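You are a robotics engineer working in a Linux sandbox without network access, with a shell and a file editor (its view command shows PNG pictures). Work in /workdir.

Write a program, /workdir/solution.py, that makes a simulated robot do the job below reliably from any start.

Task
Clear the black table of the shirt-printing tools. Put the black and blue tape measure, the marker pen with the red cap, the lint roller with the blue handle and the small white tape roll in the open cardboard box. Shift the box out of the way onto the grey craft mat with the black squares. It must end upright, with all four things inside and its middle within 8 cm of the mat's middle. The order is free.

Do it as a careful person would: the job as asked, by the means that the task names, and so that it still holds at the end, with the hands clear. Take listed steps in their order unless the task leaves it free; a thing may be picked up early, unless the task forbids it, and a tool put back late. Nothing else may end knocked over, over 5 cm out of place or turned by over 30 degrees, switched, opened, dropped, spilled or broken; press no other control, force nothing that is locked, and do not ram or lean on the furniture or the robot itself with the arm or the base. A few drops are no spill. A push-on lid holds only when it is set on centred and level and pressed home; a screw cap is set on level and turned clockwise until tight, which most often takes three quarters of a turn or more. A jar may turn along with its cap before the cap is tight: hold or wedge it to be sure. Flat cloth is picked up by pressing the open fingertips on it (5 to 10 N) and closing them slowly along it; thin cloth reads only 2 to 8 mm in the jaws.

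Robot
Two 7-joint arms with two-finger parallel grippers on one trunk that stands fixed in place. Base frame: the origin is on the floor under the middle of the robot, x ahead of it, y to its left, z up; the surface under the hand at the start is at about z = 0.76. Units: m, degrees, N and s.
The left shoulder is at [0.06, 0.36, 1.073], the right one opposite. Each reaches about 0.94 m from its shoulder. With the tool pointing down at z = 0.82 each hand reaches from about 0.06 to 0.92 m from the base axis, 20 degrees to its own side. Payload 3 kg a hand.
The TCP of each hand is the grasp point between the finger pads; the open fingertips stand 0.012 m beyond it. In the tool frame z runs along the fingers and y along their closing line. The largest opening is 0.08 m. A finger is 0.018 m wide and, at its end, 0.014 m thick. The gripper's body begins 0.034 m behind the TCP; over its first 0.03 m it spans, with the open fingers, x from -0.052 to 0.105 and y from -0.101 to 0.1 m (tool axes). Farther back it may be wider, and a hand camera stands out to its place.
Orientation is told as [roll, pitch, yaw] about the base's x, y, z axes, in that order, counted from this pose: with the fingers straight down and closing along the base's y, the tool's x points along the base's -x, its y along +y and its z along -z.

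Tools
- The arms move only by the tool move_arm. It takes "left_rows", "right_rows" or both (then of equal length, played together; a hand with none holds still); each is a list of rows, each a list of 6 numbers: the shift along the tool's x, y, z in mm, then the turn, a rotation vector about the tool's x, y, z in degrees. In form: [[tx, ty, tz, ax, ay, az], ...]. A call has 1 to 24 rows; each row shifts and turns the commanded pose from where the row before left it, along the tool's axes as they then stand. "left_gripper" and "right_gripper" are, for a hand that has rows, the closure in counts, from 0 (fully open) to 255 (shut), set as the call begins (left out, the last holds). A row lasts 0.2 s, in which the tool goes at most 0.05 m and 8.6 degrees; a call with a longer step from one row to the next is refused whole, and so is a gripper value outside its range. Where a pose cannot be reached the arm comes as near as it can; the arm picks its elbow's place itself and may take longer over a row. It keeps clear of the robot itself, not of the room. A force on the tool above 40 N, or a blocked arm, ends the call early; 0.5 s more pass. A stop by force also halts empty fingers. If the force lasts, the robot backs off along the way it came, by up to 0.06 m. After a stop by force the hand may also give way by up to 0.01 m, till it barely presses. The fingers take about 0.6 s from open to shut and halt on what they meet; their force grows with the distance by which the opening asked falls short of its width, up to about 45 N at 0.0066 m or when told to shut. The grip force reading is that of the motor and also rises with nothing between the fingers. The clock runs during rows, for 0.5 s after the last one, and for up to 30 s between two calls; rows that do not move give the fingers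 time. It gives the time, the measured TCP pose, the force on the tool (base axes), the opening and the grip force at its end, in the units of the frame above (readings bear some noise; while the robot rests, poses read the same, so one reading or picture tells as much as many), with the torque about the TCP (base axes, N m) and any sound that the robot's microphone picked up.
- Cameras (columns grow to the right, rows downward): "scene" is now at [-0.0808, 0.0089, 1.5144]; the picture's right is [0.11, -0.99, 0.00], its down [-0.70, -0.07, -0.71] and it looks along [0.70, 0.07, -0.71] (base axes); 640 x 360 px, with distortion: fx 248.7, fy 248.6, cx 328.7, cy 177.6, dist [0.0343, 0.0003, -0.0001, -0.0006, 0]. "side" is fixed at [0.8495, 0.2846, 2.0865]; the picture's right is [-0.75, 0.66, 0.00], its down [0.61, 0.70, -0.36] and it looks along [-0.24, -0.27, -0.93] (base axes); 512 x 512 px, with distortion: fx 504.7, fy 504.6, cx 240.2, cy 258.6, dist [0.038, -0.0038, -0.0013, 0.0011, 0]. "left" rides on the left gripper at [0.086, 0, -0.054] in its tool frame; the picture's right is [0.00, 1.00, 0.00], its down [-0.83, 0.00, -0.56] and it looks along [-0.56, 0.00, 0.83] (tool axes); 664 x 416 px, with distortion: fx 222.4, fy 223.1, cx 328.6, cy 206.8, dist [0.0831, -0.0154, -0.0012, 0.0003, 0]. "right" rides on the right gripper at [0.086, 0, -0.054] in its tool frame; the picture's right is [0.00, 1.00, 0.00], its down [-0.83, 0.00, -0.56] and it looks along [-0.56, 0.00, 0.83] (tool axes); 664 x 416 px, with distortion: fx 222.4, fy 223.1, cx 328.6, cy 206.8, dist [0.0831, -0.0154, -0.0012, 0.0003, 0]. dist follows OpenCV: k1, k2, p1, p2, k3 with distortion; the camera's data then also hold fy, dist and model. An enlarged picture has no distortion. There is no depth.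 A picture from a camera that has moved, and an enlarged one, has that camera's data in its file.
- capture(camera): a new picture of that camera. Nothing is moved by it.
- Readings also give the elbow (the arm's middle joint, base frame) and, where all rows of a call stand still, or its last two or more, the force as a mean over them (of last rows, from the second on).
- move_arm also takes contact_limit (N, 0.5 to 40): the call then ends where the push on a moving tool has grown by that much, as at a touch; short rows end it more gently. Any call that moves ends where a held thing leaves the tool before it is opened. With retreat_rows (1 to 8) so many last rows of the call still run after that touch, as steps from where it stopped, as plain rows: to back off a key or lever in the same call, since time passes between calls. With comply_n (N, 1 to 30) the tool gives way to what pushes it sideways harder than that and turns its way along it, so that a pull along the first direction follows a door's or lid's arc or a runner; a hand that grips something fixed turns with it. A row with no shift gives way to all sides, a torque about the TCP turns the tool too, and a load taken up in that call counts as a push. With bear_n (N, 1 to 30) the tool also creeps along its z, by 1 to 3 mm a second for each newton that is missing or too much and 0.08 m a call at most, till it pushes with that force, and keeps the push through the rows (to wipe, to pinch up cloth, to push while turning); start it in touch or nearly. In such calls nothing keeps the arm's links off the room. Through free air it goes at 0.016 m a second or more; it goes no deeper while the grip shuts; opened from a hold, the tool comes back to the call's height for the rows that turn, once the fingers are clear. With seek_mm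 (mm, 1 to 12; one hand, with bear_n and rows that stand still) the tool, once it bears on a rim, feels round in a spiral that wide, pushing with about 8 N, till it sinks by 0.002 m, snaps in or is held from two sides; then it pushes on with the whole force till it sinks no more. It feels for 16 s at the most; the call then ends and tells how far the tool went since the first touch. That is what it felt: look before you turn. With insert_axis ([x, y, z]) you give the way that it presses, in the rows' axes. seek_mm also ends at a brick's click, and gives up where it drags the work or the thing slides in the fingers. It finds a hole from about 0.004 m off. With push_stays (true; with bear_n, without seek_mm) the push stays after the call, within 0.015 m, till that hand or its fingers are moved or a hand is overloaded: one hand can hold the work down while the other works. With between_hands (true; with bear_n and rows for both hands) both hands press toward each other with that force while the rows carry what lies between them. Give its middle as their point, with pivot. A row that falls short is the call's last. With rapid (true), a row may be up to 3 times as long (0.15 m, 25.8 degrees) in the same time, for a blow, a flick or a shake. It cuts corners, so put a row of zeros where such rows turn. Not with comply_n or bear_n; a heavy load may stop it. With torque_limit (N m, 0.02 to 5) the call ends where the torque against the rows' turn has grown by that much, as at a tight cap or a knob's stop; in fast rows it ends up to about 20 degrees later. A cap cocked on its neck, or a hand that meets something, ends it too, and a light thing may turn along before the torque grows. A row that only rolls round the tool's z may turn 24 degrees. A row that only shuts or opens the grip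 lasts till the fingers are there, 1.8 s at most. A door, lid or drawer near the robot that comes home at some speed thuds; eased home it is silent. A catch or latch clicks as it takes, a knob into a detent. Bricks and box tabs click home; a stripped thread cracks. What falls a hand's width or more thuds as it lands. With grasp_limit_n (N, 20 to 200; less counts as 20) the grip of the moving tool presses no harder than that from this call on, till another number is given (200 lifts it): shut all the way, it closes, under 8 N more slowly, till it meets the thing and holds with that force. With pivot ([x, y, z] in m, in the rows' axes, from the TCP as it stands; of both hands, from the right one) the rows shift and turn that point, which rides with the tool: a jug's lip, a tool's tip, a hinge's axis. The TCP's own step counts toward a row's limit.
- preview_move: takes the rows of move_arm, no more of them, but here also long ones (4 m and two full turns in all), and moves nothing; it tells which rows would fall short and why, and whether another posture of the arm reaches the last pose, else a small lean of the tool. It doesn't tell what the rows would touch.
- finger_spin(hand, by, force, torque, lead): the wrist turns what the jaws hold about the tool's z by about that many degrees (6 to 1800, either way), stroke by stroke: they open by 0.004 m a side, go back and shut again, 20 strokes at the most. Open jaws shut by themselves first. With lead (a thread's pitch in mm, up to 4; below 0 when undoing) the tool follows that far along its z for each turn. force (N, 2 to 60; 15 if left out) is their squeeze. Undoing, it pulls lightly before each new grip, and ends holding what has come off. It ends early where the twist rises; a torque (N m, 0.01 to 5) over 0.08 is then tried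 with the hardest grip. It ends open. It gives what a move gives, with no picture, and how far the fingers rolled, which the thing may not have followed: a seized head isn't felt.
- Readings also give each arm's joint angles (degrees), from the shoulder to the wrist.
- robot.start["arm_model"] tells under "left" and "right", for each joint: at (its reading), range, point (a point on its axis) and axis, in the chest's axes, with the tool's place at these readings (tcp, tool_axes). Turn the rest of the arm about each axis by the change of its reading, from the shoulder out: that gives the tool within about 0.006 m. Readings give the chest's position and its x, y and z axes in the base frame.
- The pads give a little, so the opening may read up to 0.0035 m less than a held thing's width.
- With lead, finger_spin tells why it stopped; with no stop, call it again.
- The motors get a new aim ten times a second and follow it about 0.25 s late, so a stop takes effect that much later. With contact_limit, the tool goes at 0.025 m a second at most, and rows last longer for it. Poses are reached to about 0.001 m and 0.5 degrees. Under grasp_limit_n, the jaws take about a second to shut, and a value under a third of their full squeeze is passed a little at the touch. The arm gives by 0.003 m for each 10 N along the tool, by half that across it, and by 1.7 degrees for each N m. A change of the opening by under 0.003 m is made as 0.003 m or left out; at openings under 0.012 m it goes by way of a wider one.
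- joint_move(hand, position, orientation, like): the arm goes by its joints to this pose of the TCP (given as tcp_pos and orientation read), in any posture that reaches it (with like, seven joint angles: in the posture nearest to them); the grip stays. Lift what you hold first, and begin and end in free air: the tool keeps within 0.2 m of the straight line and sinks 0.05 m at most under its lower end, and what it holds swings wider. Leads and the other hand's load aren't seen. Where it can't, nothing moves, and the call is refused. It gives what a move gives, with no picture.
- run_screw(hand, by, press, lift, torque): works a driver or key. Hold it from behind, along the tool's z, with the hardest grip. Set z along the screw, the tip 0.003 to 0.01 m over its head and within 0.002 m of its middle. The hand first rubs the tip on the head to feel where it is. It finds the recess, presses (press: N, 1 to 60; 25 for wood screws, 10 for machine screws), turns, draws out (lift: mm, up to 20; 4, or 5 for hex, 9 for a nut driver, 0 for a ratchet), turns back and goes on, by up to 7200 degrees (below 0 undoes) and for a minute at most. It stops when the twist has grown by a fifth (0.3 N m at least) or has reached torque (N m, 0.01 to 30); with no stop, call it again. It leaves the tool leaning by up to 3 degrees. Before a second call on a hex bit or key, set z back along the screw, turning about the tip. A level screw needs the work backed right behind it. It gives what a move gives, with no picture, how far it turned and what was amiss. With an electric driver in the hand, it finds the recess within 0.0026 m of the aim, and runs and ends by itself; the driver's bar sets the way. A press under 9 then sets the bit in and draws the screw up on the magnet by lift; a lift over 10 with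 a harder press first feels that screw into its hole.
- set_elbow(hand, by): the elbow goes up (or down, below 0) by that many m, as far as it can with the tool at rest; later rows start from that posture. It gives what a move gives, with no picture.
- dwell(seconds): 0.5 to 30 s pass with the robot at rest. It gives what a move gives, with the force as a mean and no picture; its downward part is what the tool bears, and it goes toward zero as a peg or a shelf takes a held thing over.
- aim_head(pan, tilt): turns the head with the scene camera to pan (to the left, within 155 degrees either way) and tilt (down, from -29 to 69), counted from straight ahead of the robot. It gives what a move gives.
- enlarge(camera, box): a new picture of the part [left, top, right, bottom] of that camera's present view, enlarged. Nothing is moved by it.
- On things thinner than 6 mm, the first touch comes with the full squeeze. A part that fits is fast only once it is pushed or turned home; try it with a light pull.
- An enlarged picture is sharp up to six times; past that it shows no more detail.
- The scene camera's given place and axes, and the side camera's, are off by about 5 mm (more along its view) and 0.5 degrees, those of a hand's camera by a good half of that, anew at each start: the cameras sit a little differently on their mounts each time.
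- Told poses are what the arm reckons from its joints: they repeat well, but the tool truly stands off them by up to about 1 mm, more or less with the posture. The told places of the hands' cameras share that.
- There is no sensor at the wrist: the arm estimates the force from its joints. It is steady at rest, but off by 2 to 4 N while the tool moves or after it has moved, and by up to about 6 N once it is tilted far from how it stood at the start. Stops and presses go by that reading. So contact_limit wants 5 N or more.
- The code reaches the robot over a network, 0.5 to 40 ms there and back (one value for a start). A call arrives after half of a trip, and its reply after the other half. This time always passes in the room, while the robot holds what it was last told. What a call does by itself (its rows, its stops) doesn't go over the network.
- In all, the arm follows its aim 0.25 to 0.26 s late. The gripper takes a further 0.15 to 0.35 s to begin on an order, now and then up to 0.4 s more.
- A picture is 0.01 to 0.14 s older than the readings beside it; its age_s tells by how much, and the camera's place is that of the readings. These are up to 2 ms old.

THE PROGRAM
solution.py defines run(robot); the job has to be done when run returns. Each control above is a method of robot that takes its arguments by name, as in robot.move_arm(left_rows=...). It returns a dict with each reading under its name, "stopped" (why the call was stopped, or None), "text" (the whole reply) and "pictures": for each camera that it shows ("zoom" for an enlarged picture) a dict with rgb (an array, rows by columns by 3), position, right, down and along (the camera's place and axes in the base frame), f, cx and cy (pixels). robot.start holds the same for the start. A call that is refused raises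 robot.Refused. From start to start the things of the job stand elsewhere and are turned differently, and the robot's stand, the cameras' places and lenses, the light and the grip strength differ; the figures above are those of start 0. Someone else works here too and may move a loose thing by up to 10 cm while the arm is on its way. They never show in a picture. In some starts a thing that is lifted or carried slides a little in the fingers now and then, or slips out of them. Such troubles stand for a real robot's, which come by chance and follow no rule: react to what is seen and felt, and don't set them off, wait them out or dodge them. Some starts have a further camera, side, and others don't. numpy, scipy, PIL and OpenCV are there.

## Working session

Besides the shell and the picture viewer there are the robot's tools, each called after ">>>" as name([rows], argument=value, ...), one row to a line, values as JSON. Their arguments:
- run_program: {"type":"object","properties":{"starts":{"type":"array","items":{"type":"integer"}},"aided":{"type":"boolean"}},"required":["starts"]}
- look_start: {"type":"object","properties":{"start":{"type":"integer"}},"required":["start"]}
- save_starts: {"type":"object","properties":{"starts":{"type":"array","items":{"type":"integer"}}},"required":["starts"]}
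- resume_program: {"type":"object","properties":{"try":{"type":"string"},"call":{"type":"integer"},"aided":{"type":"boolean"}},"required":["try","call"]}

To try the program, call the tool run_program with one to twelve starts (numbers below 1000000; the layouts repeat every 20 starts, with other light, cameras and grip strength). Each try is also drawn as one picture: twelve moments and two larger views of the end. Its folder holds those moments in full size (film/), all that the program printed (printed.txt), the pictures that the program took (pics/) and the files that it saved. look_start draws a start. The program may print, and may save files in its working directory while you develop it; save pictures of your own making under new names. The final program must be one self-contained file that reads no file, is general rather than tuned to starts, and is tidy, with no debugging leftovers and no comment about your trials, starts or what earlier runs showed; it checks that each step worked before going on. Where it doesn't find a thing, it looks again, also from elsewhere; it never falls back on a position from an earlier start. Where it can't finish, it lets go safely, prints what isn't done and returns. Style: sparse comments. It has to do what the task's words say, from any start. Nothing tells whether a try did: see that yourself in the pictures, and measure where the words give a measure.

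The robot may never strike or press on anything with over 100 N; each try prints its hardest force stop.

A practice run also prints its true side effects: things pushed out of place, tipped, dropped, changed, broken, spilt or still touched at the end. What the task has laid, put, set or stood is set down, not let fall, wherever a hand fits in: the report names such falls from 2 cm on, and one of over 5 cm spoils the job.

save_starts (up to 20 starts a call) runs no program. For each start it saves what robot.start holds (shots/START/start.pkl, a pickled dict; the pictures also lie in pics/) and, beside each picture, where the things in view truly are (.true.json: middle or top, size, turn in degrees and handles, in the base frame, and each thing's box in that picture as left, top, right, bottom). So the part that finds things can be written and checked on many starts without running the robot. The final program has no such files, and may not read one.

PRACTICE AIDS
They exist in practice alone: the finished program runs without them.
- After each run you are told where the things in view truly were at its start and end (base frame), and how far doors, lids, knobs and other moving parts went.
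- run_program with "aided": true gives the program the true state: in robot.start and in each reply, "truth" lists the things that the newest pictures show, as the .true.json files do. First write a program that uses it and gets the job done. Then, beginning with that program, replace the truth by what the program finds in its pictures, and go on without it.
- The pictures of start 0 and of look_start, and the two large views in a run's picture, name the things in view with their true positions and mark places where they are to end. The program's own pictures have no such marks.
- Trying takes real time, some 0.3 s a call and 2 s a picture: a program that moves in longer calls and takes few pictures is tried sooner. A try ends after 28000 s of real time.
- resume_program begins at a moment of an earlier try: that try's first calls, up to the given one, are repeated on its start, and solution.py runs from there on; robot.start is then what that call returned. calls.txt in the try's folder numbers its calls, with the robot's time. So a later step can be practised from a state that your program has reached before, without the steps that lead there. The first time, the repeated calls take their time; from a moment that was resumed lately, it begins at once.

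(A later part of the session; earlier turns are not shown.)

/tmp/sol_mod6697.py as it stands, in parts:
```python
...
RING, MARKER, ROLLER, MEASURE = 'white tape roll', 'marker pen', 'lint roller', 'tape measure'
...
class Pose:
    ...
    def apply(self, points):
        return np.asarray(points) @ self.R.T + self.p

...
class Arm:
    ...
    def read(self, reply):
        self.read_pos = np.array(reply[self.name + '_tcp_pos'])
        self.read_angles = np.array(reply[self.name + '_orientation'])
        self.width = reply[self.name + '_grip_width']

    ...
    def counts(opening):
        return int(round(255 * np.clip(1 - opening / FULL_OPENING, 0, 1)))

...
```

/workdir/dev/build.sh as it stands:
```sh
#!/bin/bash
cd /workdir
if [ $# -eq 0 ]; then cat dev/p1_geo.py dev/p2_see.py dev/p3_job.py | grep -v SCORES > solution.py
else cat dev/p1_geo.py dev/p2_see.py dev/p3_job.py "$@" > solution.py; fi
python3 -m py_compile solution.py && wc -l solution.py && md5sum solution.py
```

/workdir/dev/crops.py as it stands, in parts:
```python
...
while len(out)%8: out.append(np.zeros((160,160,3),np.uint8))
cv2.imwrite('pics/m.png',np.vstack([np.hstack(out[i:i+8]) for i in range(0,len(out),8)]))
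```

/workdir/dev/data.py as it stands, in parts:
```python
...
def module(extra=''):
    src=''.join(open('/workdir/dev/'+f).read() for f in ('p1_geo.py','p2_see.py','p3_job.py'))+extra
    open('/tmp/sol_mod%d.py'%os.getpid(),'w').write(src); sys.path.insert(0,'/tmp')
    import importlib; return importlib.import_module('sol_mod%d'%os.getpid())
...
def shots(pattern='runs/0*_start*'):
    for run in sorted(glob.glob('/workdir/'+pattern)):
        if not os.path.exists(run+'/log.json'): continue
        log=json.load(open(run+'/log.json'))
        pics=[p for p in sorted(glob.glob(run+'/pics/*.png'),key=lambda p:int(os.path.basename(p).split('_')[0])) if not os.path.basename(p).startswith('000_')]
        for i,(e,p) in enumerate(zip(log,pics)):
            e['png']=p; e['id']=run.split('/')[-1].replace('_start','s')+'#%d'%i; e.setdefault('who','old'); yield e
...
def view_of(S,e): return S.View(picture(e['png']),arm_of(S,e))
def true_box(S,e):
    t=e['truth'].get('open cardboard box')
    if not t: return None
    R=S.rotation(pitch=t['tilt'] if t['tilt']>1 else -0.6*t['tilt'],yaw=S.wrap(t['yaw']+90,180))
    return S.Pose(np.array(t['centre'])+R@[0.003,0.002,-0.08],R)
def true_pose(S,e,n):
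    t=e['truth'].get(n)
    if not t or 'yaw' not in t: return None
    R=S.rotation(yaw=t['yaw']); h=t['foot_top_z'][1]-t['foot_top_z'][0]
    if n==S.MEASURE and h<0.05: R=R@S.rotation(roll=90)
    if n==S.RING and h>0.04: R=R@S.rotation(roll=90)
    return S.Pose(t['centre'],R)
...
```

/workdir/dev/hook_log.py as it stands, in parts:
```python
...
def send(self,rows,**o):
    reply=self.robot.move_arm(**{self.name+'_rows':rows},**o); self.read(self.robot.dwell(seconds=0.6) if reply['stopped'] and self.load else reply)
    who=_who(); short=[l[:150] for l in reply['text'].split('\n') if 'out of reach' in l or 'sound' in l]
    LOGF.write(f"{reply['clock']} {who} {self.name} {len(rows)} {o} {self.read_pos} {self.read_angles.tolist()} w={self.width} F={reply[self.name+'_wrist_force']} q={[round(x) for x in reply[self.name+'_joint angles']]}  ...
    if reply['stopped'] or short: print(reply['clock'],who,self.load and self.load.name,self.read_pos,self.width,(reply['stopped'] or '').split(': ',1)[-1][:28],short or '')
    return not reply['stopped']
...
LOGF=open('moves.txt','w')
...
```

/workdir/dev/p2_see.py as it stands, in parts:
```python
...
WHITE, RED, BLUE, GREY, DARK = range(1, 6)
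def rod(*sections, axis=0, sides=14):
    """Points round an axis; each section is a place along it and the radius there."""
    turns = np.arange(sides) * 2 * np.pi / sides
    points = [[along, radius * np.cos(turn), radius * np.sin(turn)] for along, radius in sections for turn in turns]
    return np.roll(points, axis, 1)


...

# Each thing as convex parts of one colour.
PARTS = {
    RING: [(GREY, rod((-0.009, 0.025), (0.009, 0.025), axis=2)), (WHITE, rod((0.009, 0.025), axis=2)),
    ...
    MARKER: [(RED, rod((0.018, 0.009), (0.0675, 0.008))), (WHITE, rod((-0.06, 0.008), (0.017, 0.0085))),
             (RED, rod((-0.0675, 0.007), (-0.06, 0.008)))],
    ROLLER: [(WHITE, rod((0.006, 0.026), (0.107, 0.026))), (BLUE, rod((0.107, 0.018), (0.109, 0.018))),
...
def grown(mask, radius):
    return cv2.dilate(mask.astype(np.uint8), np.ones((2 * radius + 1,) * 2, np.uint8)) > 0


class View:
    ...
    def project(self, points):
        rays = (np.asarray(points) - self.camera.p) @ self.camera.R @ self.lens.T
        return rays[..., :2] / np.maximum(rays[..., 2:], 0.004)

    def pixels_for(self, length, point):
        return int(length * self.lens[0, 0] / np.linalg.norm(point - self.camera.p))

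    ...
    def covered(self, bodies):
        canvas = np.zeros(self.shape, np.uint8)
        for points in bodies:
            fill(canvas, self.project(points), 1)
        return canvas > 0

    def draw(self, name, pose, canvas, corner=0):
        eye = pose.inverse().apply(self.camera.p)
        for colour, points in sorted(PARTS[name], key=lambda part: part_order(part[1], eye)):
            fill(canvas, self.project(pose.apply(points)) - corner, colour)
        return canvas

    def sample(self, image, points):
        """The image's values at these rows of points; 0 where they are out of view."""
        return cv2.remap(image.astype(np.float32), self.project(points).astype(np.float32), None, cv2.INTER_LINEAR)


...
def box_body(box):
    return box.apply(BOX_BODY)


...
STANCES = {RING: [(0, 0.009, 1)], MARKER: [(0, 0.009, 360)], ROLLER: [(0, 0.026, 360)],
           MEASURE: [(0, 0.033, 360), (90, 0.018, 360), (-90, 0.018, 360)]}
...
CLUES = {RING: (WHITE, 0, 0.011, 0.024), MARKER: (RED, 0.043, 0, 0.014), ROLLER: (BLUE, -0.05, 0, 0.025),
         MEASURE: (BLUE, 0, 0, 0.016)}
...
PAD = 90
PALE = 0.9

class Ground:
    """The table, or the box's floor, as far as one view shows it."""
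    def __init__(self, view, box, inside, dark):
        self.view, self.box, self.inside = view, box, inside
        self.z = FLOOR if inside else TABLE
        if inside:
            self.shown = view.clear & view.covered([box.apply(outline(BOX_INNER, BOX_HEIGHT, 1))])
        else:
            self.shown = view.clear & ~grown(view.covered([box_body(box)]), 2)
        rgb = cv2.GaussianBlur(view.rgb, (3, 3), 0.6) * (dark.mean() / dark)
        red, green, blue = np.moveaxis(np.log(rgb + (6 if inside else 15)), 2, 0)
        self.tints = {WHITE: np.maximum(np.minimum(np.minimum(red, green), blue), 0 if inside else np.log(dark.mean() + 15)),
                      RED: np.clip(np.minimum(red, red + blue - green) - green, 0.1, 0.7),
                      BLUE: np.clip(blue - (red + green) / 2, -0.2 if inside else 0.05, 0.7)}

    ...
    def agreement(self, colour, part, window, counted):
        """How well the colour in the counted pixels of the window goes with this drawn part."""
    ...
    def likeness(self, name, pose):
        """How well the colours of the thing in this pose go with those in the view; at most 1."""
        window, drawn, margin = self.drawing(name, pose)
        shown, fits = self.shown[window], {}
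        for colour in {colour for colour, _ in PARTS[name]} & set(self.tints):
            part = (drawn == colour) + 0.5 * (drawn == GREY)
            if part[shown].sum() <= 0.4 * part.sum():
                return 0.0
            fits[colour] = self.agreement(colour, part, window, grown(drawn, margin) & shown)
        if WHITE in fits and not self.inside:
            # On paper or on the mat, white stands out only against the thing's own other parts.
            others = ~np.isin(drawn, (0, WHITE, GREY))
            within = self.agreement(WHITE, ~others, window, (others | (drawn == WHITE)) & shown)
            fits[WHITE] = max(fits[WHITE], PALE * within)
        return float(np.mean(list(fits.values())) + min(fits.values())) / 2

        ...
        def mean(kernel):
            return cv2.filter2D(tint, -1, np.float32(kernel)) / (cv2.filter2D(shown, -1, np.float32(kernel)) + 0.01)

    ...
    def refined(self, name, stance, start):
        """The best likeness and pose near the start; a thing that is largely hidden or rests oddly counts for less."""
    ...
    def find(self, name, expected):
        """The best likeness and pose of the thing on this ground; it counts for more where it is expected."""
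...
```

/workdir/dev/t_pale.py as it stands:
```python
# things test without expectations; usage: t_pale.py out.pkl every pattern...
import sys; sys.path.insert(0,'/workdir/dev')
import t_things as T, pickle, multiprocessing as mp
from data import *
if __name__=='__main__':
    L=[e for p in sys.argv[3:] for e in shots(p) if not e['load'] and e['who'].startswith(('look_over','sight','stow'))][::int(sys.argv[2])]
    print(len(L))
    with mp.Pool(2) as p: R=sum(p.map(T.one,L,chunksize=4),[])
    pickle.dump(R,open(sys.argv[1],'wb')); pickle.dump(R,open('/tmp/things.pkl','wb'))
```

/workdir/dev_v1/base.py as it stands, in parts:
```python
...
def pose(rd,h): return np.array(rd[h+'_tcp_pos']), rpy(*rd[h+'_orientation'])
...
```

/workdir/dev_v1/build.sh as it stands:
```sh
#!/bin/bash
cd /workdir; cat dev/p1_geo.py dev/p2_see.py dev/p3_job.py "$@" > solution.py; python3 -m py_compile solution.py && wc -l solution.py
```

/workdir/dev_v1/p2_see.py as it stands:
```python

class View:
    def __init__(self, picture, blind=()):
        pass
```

```bash
cd /workdir && python3 - <<'EOF'
p='dev/p2_see.py'; s=open(p).read()
old=s[s.index("            others = ~np.isin"):s.index("        return float(np.mean(list(fits")]
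new='''            count, others = cv2.connectedComponents(np.uint8(~np.isin(drawn, (0, WHITE, GREY))))
            within = [self.agreement(WHITE, others != other, window, ((others == other) | (drawn == WHITE)) & shown)
                      for other in range(1, count)]
            fits[WHITE] = max(fits[WHITE], PALE * sum(within) / max(len(within), 1))
'''
s=s.replace(old,new)
old="RED: np.clip(np.minimum(red, red + blue - green) - green, 0.1, 0.7)"
assert old in s
s=s.replace(old,"RED: np.clip(red - np.maximum(green, blue) - np.abs(green - blue), 0.1, 0.7)")
s=s.replace("PALE = 0.9","PALE = 0.93")
open(p,'w').write(s)
EOF
time python3 dev/t_pale.py /tmp/pale1.pkl 1 'runs/015_*' && python3 dev/r_things.py x | cut -c1-700 | head -12
```

```text
208
time [1.45 1.82 3.18]
== white tape roll
 table 152 located 148 accepted 147 score [0.71 0.8  0.84 0.9 ] d [1.88 3.93 7.51] yaw [0. 0. 0.]
    missed [('015s17#5', 0.71, 6, 44), ('015s20#35', 0.4, 103, 34), ('015s20#37', 0.33, 104, 11), ('015s20#41', 0.38, 100, 34), ('015s20#43', 0.36, 91, 11)]
  false [('015s20#14', 0.53, 214, 0, 1.0, '', ''), ('015s17#38', 0.51, 162, 0, 0.0, '', ''), ('015s20#23', 0.5, 525, 0, 0.0, '', ''), ('015s7#32', 0.49, 266, 0, 0.0, '', ''), ('015s20#32', 0.48, 187, 74, 0.0, '', 'stance'), ('015s17#30', 0.48, 210, 0, 0.0, '', ''), ('015s17#32', 0.47, 316, 0, 0.0, '', ''), ('015s12#14', 0.45, 335, 0, 0.0, '', ''), ('015s7#21', 0.45, 261, 0, 0.0, '', ''), ('015s20#38', 0.44, 24, 35, 0.6, '', 'stance')]
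== marker pen
 table 157 located 139 accepted 136 score [0.67 0.73 0.78 0.86] d [1.99 4.35 8.34] yaw [0.6  1.59 4.75]
    missed [('015s12#3', 0.69, 5, 50), ('015s12#12', 0.97, 34, 48), ('015s12#20', 0.7, 3, 46), ('015s12#23', 0.64, 87, 19), ('015s12#39', 0.81, 94, 20), ('015s12#41', 0.81, 94, 20), ('015s12#43', 0.79, 93, 20), ('015s12#45', 0.81, 94, 20), ('015s12#46', 0.75, 85, 19), ('015s12#47', 0.75, 84, 24), ('015s17#38', 0.75, 86, 20), ('015s17#39', 0.74, 86, 28), ('015s20#16', 0.78, 86, 2), ('015s20#23', 0.71, 81, 19), ('015s24#38', 0.66, 86, 20), ('015s24#39', 0.63, 85, 26), ('015s7#3', 0.67, 8, 50), ('015s7#13', 0.8, 87, 2), ('015s7#16', 0.74, 90, 35), ('015s7#20', 0.76, 85, 19)]
  false [('015s12#12', 0.97, 34, 4, 1.0, '', ''), ('015s12#41', 0.81, 94, 177, 1.0, '', ''), ('015s12#45', 0.81, 94, 177, 1.0, '', ''), ('015s12#35', 0.81, 93, 176, 0.4, '', ''), ('015s12#39', 0.81, 94, 176, 1.0, '', ''), ('015s7#13', 0.8, 87, 178, 1.0, '', ''), ('015s12#43', 0.79, 93, 175, 1.0, '', ''), ('015s20#16', 0.78, 86, 177, 1.0, '', ''), ('015s20#17', 0.78, 89, 180, 0.7, '', ''), ('015s7#20', 0.76, 85, 179, 1.0, '', '')]
== lint roller
 table 53 located 53 accepted 53 score [0.82 0.83 0.88 0.94] d [ 3.98  6.11 10.1 ] yaw [0.54 1.44 2.98]
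    missed []
real	2m40.140s
user	5m11.161s
sys	0m2.771s
```

```bash
cd /workdir && cat > dev/t_one.py <<'EOF'
import sys; sys.path.insert(0,'/workdir/dev')
from data import *
S=module()
name={'r':S.RING,'m':S.MARKER,'t':S.MEASURE,'l':S.ROLLER}[sys.argv[1]]
ids=sys.argv[2:]; out=[]
for e in shots('runs/0*'):
    if e['id'] not in ids: continue
    v=view_of(S,e); box=true_box(S,e); T=true_pose(S,e,name)
    table = v.clear & ~v.covered([S.box_body(box)]) & (v.rgb.max(2) < 110)
    g=S.Ground(v,box,False,np.median(v.rgb[table],0)+1)
    sc,P=g.find(name,None); st=S.STANCES[name][0]
    sc2,P2=g.refined(name,st,(*T.p[:2],T.yaw))
    print(e['id'],round(sc,2),round(sc2,2))
    for p in (P,P2):
        calls=[]; ag=g.agreement
        g.agreement=lambda c,*a:(calls.append((c,round(float(ag(c,*a)),2))),ag(c,*a))[1]
        g.likeness(name,p); g.agreement=ag; print('   ',calls)
    c=v.project(T.p).astype(int); r=v.pixels_for(0.13,T.p)
    def crop(im): return cv2.resize(cv2.getRectSubPix(np.uint8(np.clip(im,0,255)),(2*r,2*r),tuple(map(float,c))),(213,213))
    im=v.rgb[:,:,::-1].copy()
    for p,col in ((P,(255,0,255)),(P2,(0,255,0))):
        m=v.draw(name,p,np.zeros(v.shape,np.uint8))>0; im[S.grown(m,1)&~m]=col
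    out.append(np.hstack([crop(im),crop(np.dstack([g.tints[S.CLUES[name][0]]*350]*3)),crop(np.dstack([(g.tints[S.WHITE]-3.5)*120]*3))]))
if len(out)%2: out.append(out[0]*0)
cv2.imwrite('pics/m.png',np.vstack([np.hstack(out[i:i+2]) for i in range(0,len(out),2)]))
EOF
python3 dev/t_one.py m 015s12#39 015s12#47 015s17#38 015s20#16 015s24#38 015s7#13 015s12#23 015s12#12
```

```text
015s12#12 0.87 0.05
    [(1, 0.91), (2, 0.86), (1, 0.89), (1, 0.17)]
    [(1, 0.17), (2, -0.0), (1, 0.35), (1, 0.12)]
015s12#23 0.75 0.75
    [(1, 0.66), (2, 0.91), (1, 0.85), (1, 0.65)]
    [(1, 0.65), (2, 0.91), (1, 0.84), (1, 0.65)]
015s12#39 0.81 0.78
    [(1, 0.6), (2, 0.8), (1, 0.84), (1, 0.93)]
    [(1, 0.52), (2, 0.92), (1, 0.68), (1, 0.89)]
015s12#47 0.75 0.81
    [(1, 0.57), (2, 0.94), (1, 0.95)]
    [(1, 0.59), (2, 0.94), (1, 0.96), (1, 0.7)]
015s17#38 0.75 0.81
    [(1, 0.45), (2, 0.92), (1, 0.96)]
    [(1, 0.49), (2, 0.9), (1, 0.94), (1, 0.75)]
015s20#16 0.78 0.77
    [(1, 0.45), (2, 0.83), (1, 0.82), (1, 0.83)]
    [(1, 0.5), (2, 0.87), (1, 0.85), (1, 0.74)]
015s24#38 0.66 0.8
    [(1, 0.26), (2, 0.86), (1, 0.82)]
    [(1, 0.72), (2, 0.86), (1, 0.88), (1, 0.8)]
015s7#13 0.8 0.83
    [(1, 0.39), (2, 0.88), (1, 0.91), (1, 0.74)]
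    [(1, 0.51), (2, 0.94), (1, 0.81), (1, 0.91)]
```

View /workdir/pics/m.png

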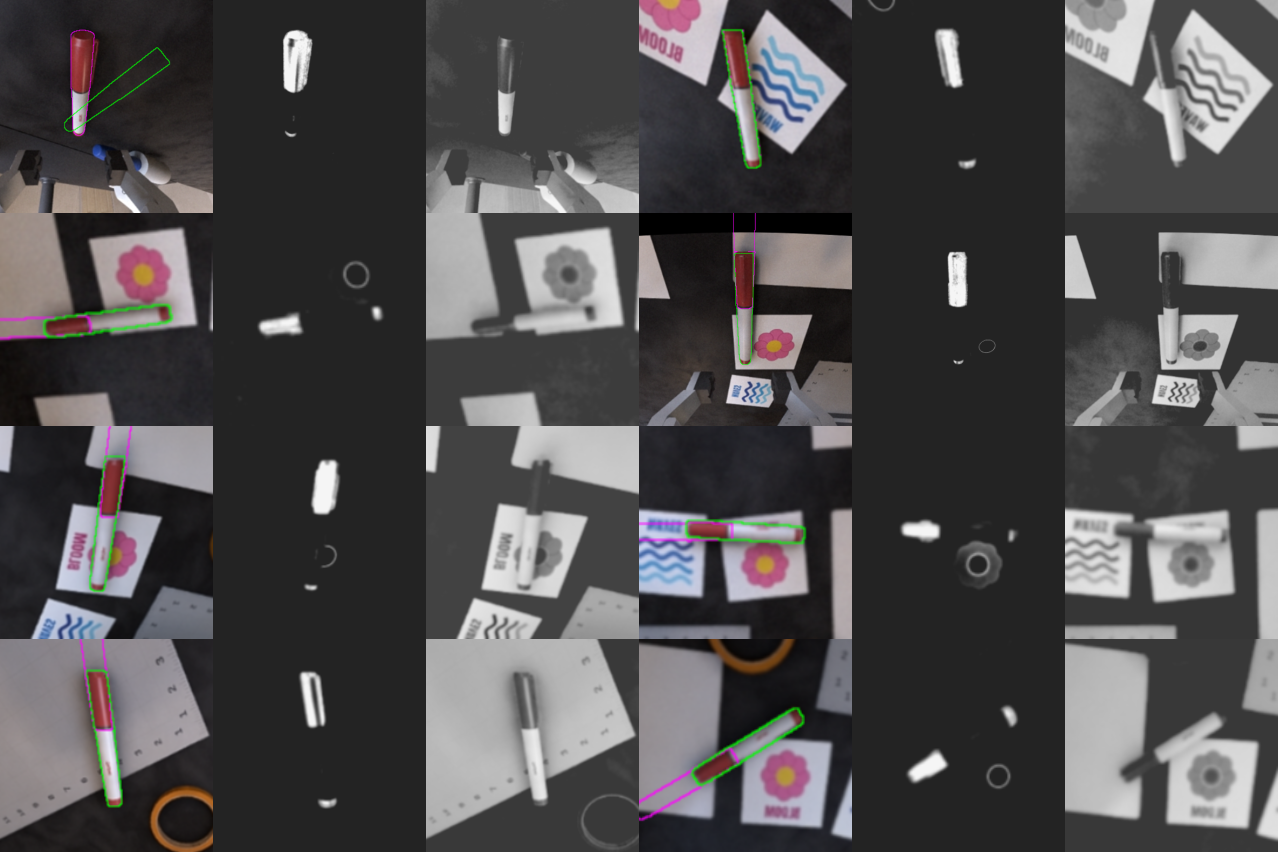

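```bash
cd /workdir && python3 - <<'EOF'
p='dev/p2_see.py'; s=open(p).read()
old=s[s.index("        if WHITE in fits and not self.inside:"):s.index("        return float(np.mean(list(fits")]
new='''        if name in (RING, MARKER) and not self.inside:
            # On paper or on the mat, white stands out only against the ring's hole or the marker's two red ends.
            others = np.isin(drawn, (DARK, RED))
            within = self.agreement(WHITE, ~others, window, (others | (drawn == WHITE)) & shown)
            if name == MARKER:
                within *= min(0.5 + 2 * self.view.sample(self.tints[RED], pose.apply([MARKER_TAIL])).max(), 1)
            fits[WHITE] = max(fits[WHITE], 0.92 * within)
'''
s=s.replace(old,new).replace("PALE = 0.93\n","")
s=s.replace("# Each thing as convex parts of one colour.\n","MARKER_TAIL = rod((-0.0675, 0.007), (-0.06, 0.008))\n# Each thing as convex parts of one colour.\n")
old="(RED, rod((-0.0675, 0.007), (-0.06, 0.008)))]"; assert old in s
s=s.replace(old,"(RED, MARKER_TAIL)]")
open(p,'w').write(s)
EOF
time python3 dev/t_pale.py /tmp/pale1.pkl 1 'runs/015_*' && python3 dev/r_things.py x | cut -c1-700 | head -9
```

```text
208
time [1.45 1.89 3.32]
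== white tape roll
 table 152 located 148 accepted 147 score [0.7  0.79 0.83 0.89] d [1.87 3.93 7.28] yaw [0. 0. 0.]
    missed [('015s17#5', 0.7, 6, 44), ('015s20#35', 0.4, 103, 34), ('015s20#37', 0.32, 104, 11), ('015s20#41', 0.38, 100, 34), ('015s20#43', 0.36, 91, 11)]
  false [('015s20#14', 0.53, 214, 0, 1.0, '', ''), ('015s12#47', 0.52, 270, 0, 0.0, '', ''), ('015s20#23', 0.5, 525, 0, 0.0, '', ''), ('015s20#32', 0.48, 187, 74, 0.0, '', 'stance'), ('015s7#32', 0.48, 265, 0, 0.0, '', ''), ('015s17#30', 0.47, 210, 0, 0.0, '', ''), ('015s17#32', 0.47, 316, 0, 0.0, '', ''), ('015s17#38', 0.46, 195, 0, 0.0, '', ''), ('015s12#14', 0.45, 335, 0, 0.0, '', ''), ('015s20#38', 0.44, 24, 35, 0.6, '', 'stance')]
== marker pen
 table 157 located 156 accepted 152 score [0.66 0.73 0.82 0.89] d [1.77 4.04 8.51] yaw [0.7  1.77 9.24]
    missed [('015s12#3', 0.69, 5, 50), ('015s12#12', 0.97, 34, 48), ('015s12#20', 0.72, 1, 46), ('015s7#3', 0.66, 9, 50), ('015s7#16', 0.72, 7, 35)]
  false [('015s12#12', 0.97, 34, 4, 1.0, '', ''), ('015s24#33', 0.65, 88, 178, 0.4, '', ''), ('015s7#24', 0.63, 85, 178, 0.7, '', ''), ('015s20#3', 0.63, 86, 178, 0.7, '', ''), ('015s17#36', 0.63, 86, 173, 0.5, '', ''), ('015s12#35', 0.6, 91, 169, 0.4, '', ''), ('015s12#5', 0.59, 90, 174, 0.2, '', ''), ('015s12#9', 0.52, 86, 157, 0.5, '', ''), ('015s7#36', 0.42, 69, 99, 1.0, '', ''), ('015s24#16', 0.33, 48, 57, 0.5, '', '')]
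real	2m41.471s
user	5m12.382s
sys	0m3.147s
```

```bash
cd /workdir; time python3 dev/t_pale.py /tmp/pale2.pkl 2 'runs/014_*' 'runs/017_*' 'runs/018_start5*' 'runs/018_start6[012]' && python3 dev/r_things.py x | cut -c1-600
```

```text
407
time [1.72 2.41 3.72]
== white tape roll
 table 84 located 84 accepted 83 score [0.63 0.82 0.89 0.98] d [ 2.58  7.15 11.32] yaw [0. 0. 0.]
    missed [('018s54#4', 0.63, 5, 51)]
 inbox 124 located 119 accepted 112 score [0.43 0.6  0.82 0.86] d [1.62 2.92 7.83] yaw [0. 0. 0.]
  false [('014s28#14', 0.53, 256, 0, 0.0, 'in', ''), ('014s25#16', 0.51, 286, 0, 0.0, 'in', ''), ('018s55#42', 0.51, 408, 0, 0.0, 'in', ''), ('014s23#19', 0.51, 447, 0, 1.0, 'in', ''), ('017s46#52', 0.51, 429, 0, 0.0, 'in', ''), ('017s50#12', 0.51, 375, 0, 0.0, 'in', ''), ('017s51#12', 0.5, 302, 0, 0.0, 'in', ''), ('017s47#34', 0.5, 482, 0, 1.0, 'in', ''), ('018s54#34', 0.5, 401, 0, 0.0, 'in', ''), ('018s60#12', 0.5, 267, 0, 0.0, 'in', '')]
== marker pen
 table 99 located 99 accepted 95 score [0.45 0.68 0.83 0.95] d [2.57 6.75 9.9 ] yaw [0.5  1.73 4.  ]
    missed [('014s23#3', 0.7, 5, 44), ('017s42#3', 0.55, 5, 43), ('018s59#5', 0.45, 3, 49), ('018s61#1', 0.68, 3, 44)]
 inbox 100 located 95 accepted 91 score [0.51 0.72 0.79 0.89] d [1.93 3.54 5.05] yaw [0.53 1.24 2.84]
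  false [('014s20#3', 0.62, 83, 170, 0.7, '', ''), ('017s46#57', 0.5, 83, 174, 1.0, 'in', ''), ('014s28#9', 0.49, 98, 162, 0.3, '', ''), ('017s48#1', 0.48, 96, 173, 0.5, '', ''), ('014s31#36', 0.46, 48, 45, 0.3, 'in', ''), ('014s25#24', 0.44, 64, 73, 0.2, 'in', ''), ('018s55#14', 0.38, 37, 177, 0.9, '', ''), ('018s58#3', 0.36, 41, 176, 0.7, '', ''), ('017s48#3', 0.35, 50, 179, 0.6, '', ''), ('017s44#4', 0.3, 47, 177, 0.7, '', '')]
== lint roller
 table 149 located 149 accepted 146 score [0.69 0.76 0.87 0.94] d [ 3.95  8.46 13.8 ] yaw [0.42 0.87 7.31]
    missed [('014s21#3', 0.69, 6, 40), ('014s23#3', 0.73, 7, 37), ('014s29#4', 0.73, 9, 40)]
 inbox 75 located 74 accepted 68 score [0.59 0.67 0.77 0.9 ] d [3.3  4.96 8.57] yaw [0.35 1.04 1.51]
  false [('018s55#40', 0.66, 108, 179, 1.0, 'in', ''), ('014s23#34', 0.58, 365, 75, 0.0, 'in', ''), ('014s31#8', 0.56, 23, 2, 0.5, '', ''), ('014s29#9', 0.44, 134, 133, 0.9, '', ''), ('018s52#15', 0.43, 438, 177, 0.0, '', ''), ('018s60#30', 0.43, 532, 4, 0.0, 'in', ''), ('014s30#27', 0.43, 651, 19, 0.0, 'in', ''), ('017s44#12', 0.43, 208, 119, 0.0, '', ''), ('017s43#15', 0.4, 427, 175, 0.0, '', ''), ('017s51#15', 0.39, 432, 175, 0.0, '', '')]
== tape measure
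 table 153 located 149 accepted 144 score [0.56 0.61 0.81 0.92] d [ 4.03  8.   13.5 ] yaw [ 1.13  2.93 11.31]
    missed [('014s24#1', 0.58, 5, 29), ('014s24#11', 0.56, 5, 41), ('014s25#3', 0.71, 12, 31), ('014s31#23', 0.0, 999, 45), ('018s52#5', 0.57, 1, 34), ('018s54#2', 0.61, 4, 32), ('018s56#1', 0.93, 16, 51), ('018s56#6', 0.92, 15, 49), ('018s58#6', 0.73, 11, 37)]
 inbox 51 located 41 accepted 37 score [0.59 0.62 0.78 0.86] d [ 4.66  6.53 13.35] yaw [0.8  2.99 5.15]
  false [('018s56#1', 0.93, 16, 1, 1.0, '', ''), ('018s56#6', 0.92, 15, 2, 1.0, '', ''), ('014s31#43', 0.82, 6, 12, 1.0, 'in', 'stance'), ('014s31#39', 0.81, 5, 16, 1.0, 'in', 'stance'), ('014s23#11', 0.78, 26, 5, 0.3, '', 'stance'), ('017s46#57', 0.74, 19, 0, 1.0, '', ''), ('018s58#6', 0.73, 11, 12, 1.0, '', 'stance'), ('014s29#9', 0.7, 333, 60, 0.3, '', ''), ('018s57#11', 0.7, 23, 8, 0.8, '', 'stance'), ('017s45#8', 0.66, 285, 64, 0.1, '', '')]
real	6m12.289s
user	11m53.443s
sys	0m8.453s
```

```bash
cd /workdir && cat > dev/hook_drop.py <<'EOF'


# ======== dev test: open the fingers on the way, to exercise the recovery
_send=Arm.send; DROP=dict(load=None,left=None,n=collections.Counter(),rng=None)
def send(self,rows,**o):
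    D=DROP
    if D['rng'] is None: D['rng']=np.random.default_rng(int(self.robot.start['pictures']['left']['f']*1e3))
    if self.load is None: return _send(self,rows,**o)
    if D['load'] is not self.load:
        D['load']=self.load; n=self.load.name; D['n'][n]+=1
        D['left']=int(D['rng'].integers(6,27)) if D['rng'].random()<(0.85,0.4,0.15,0)[min(D['n'][n]-1,3)] else None
    if D['left'] is None or self.name+'_gripper' in o or 'contact_limit' in o: return _send(self,rows,**o)
    k=D['left']
    if k>=len(rows):
        D['left']-=len(rows); return _send(self,rows,**o)
    D['left']=None
    if k and not _send(self,rows[:k],**o): return False
    _send(self,rows[k:k+3],**{self.name+'_gripper':self.counts(self.width+0.008)})
    _send(self,[[0.0]*6]*3,**{self.name+'_gripper':255})
    print('drop',self.load.name[:6],self.read_pos.round(2)); LOGF.write('DROP '+self.load.name+'\n')
    return False
Arm.send=send
EOF
python3 - <<'EOF'
p='/workdir/dev/hook_log.py'; s=open(p).read()
old="    if reply['stopped'] or short: print("
new="    if (reply['stopped'] and not (who.startswith(('lower_into','carry_box')) and 'changed by' in reply['stopped'])) or short: print("
assert old in s; open(p,'w').write(s.replace(old,new))
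EOF
bash dev/build.sh dev/hook_log.py dev/hook_drop.py
```

```text
1234 solution.py
0e431fdc94ffb7f921124339803f8e89  solution.py
```

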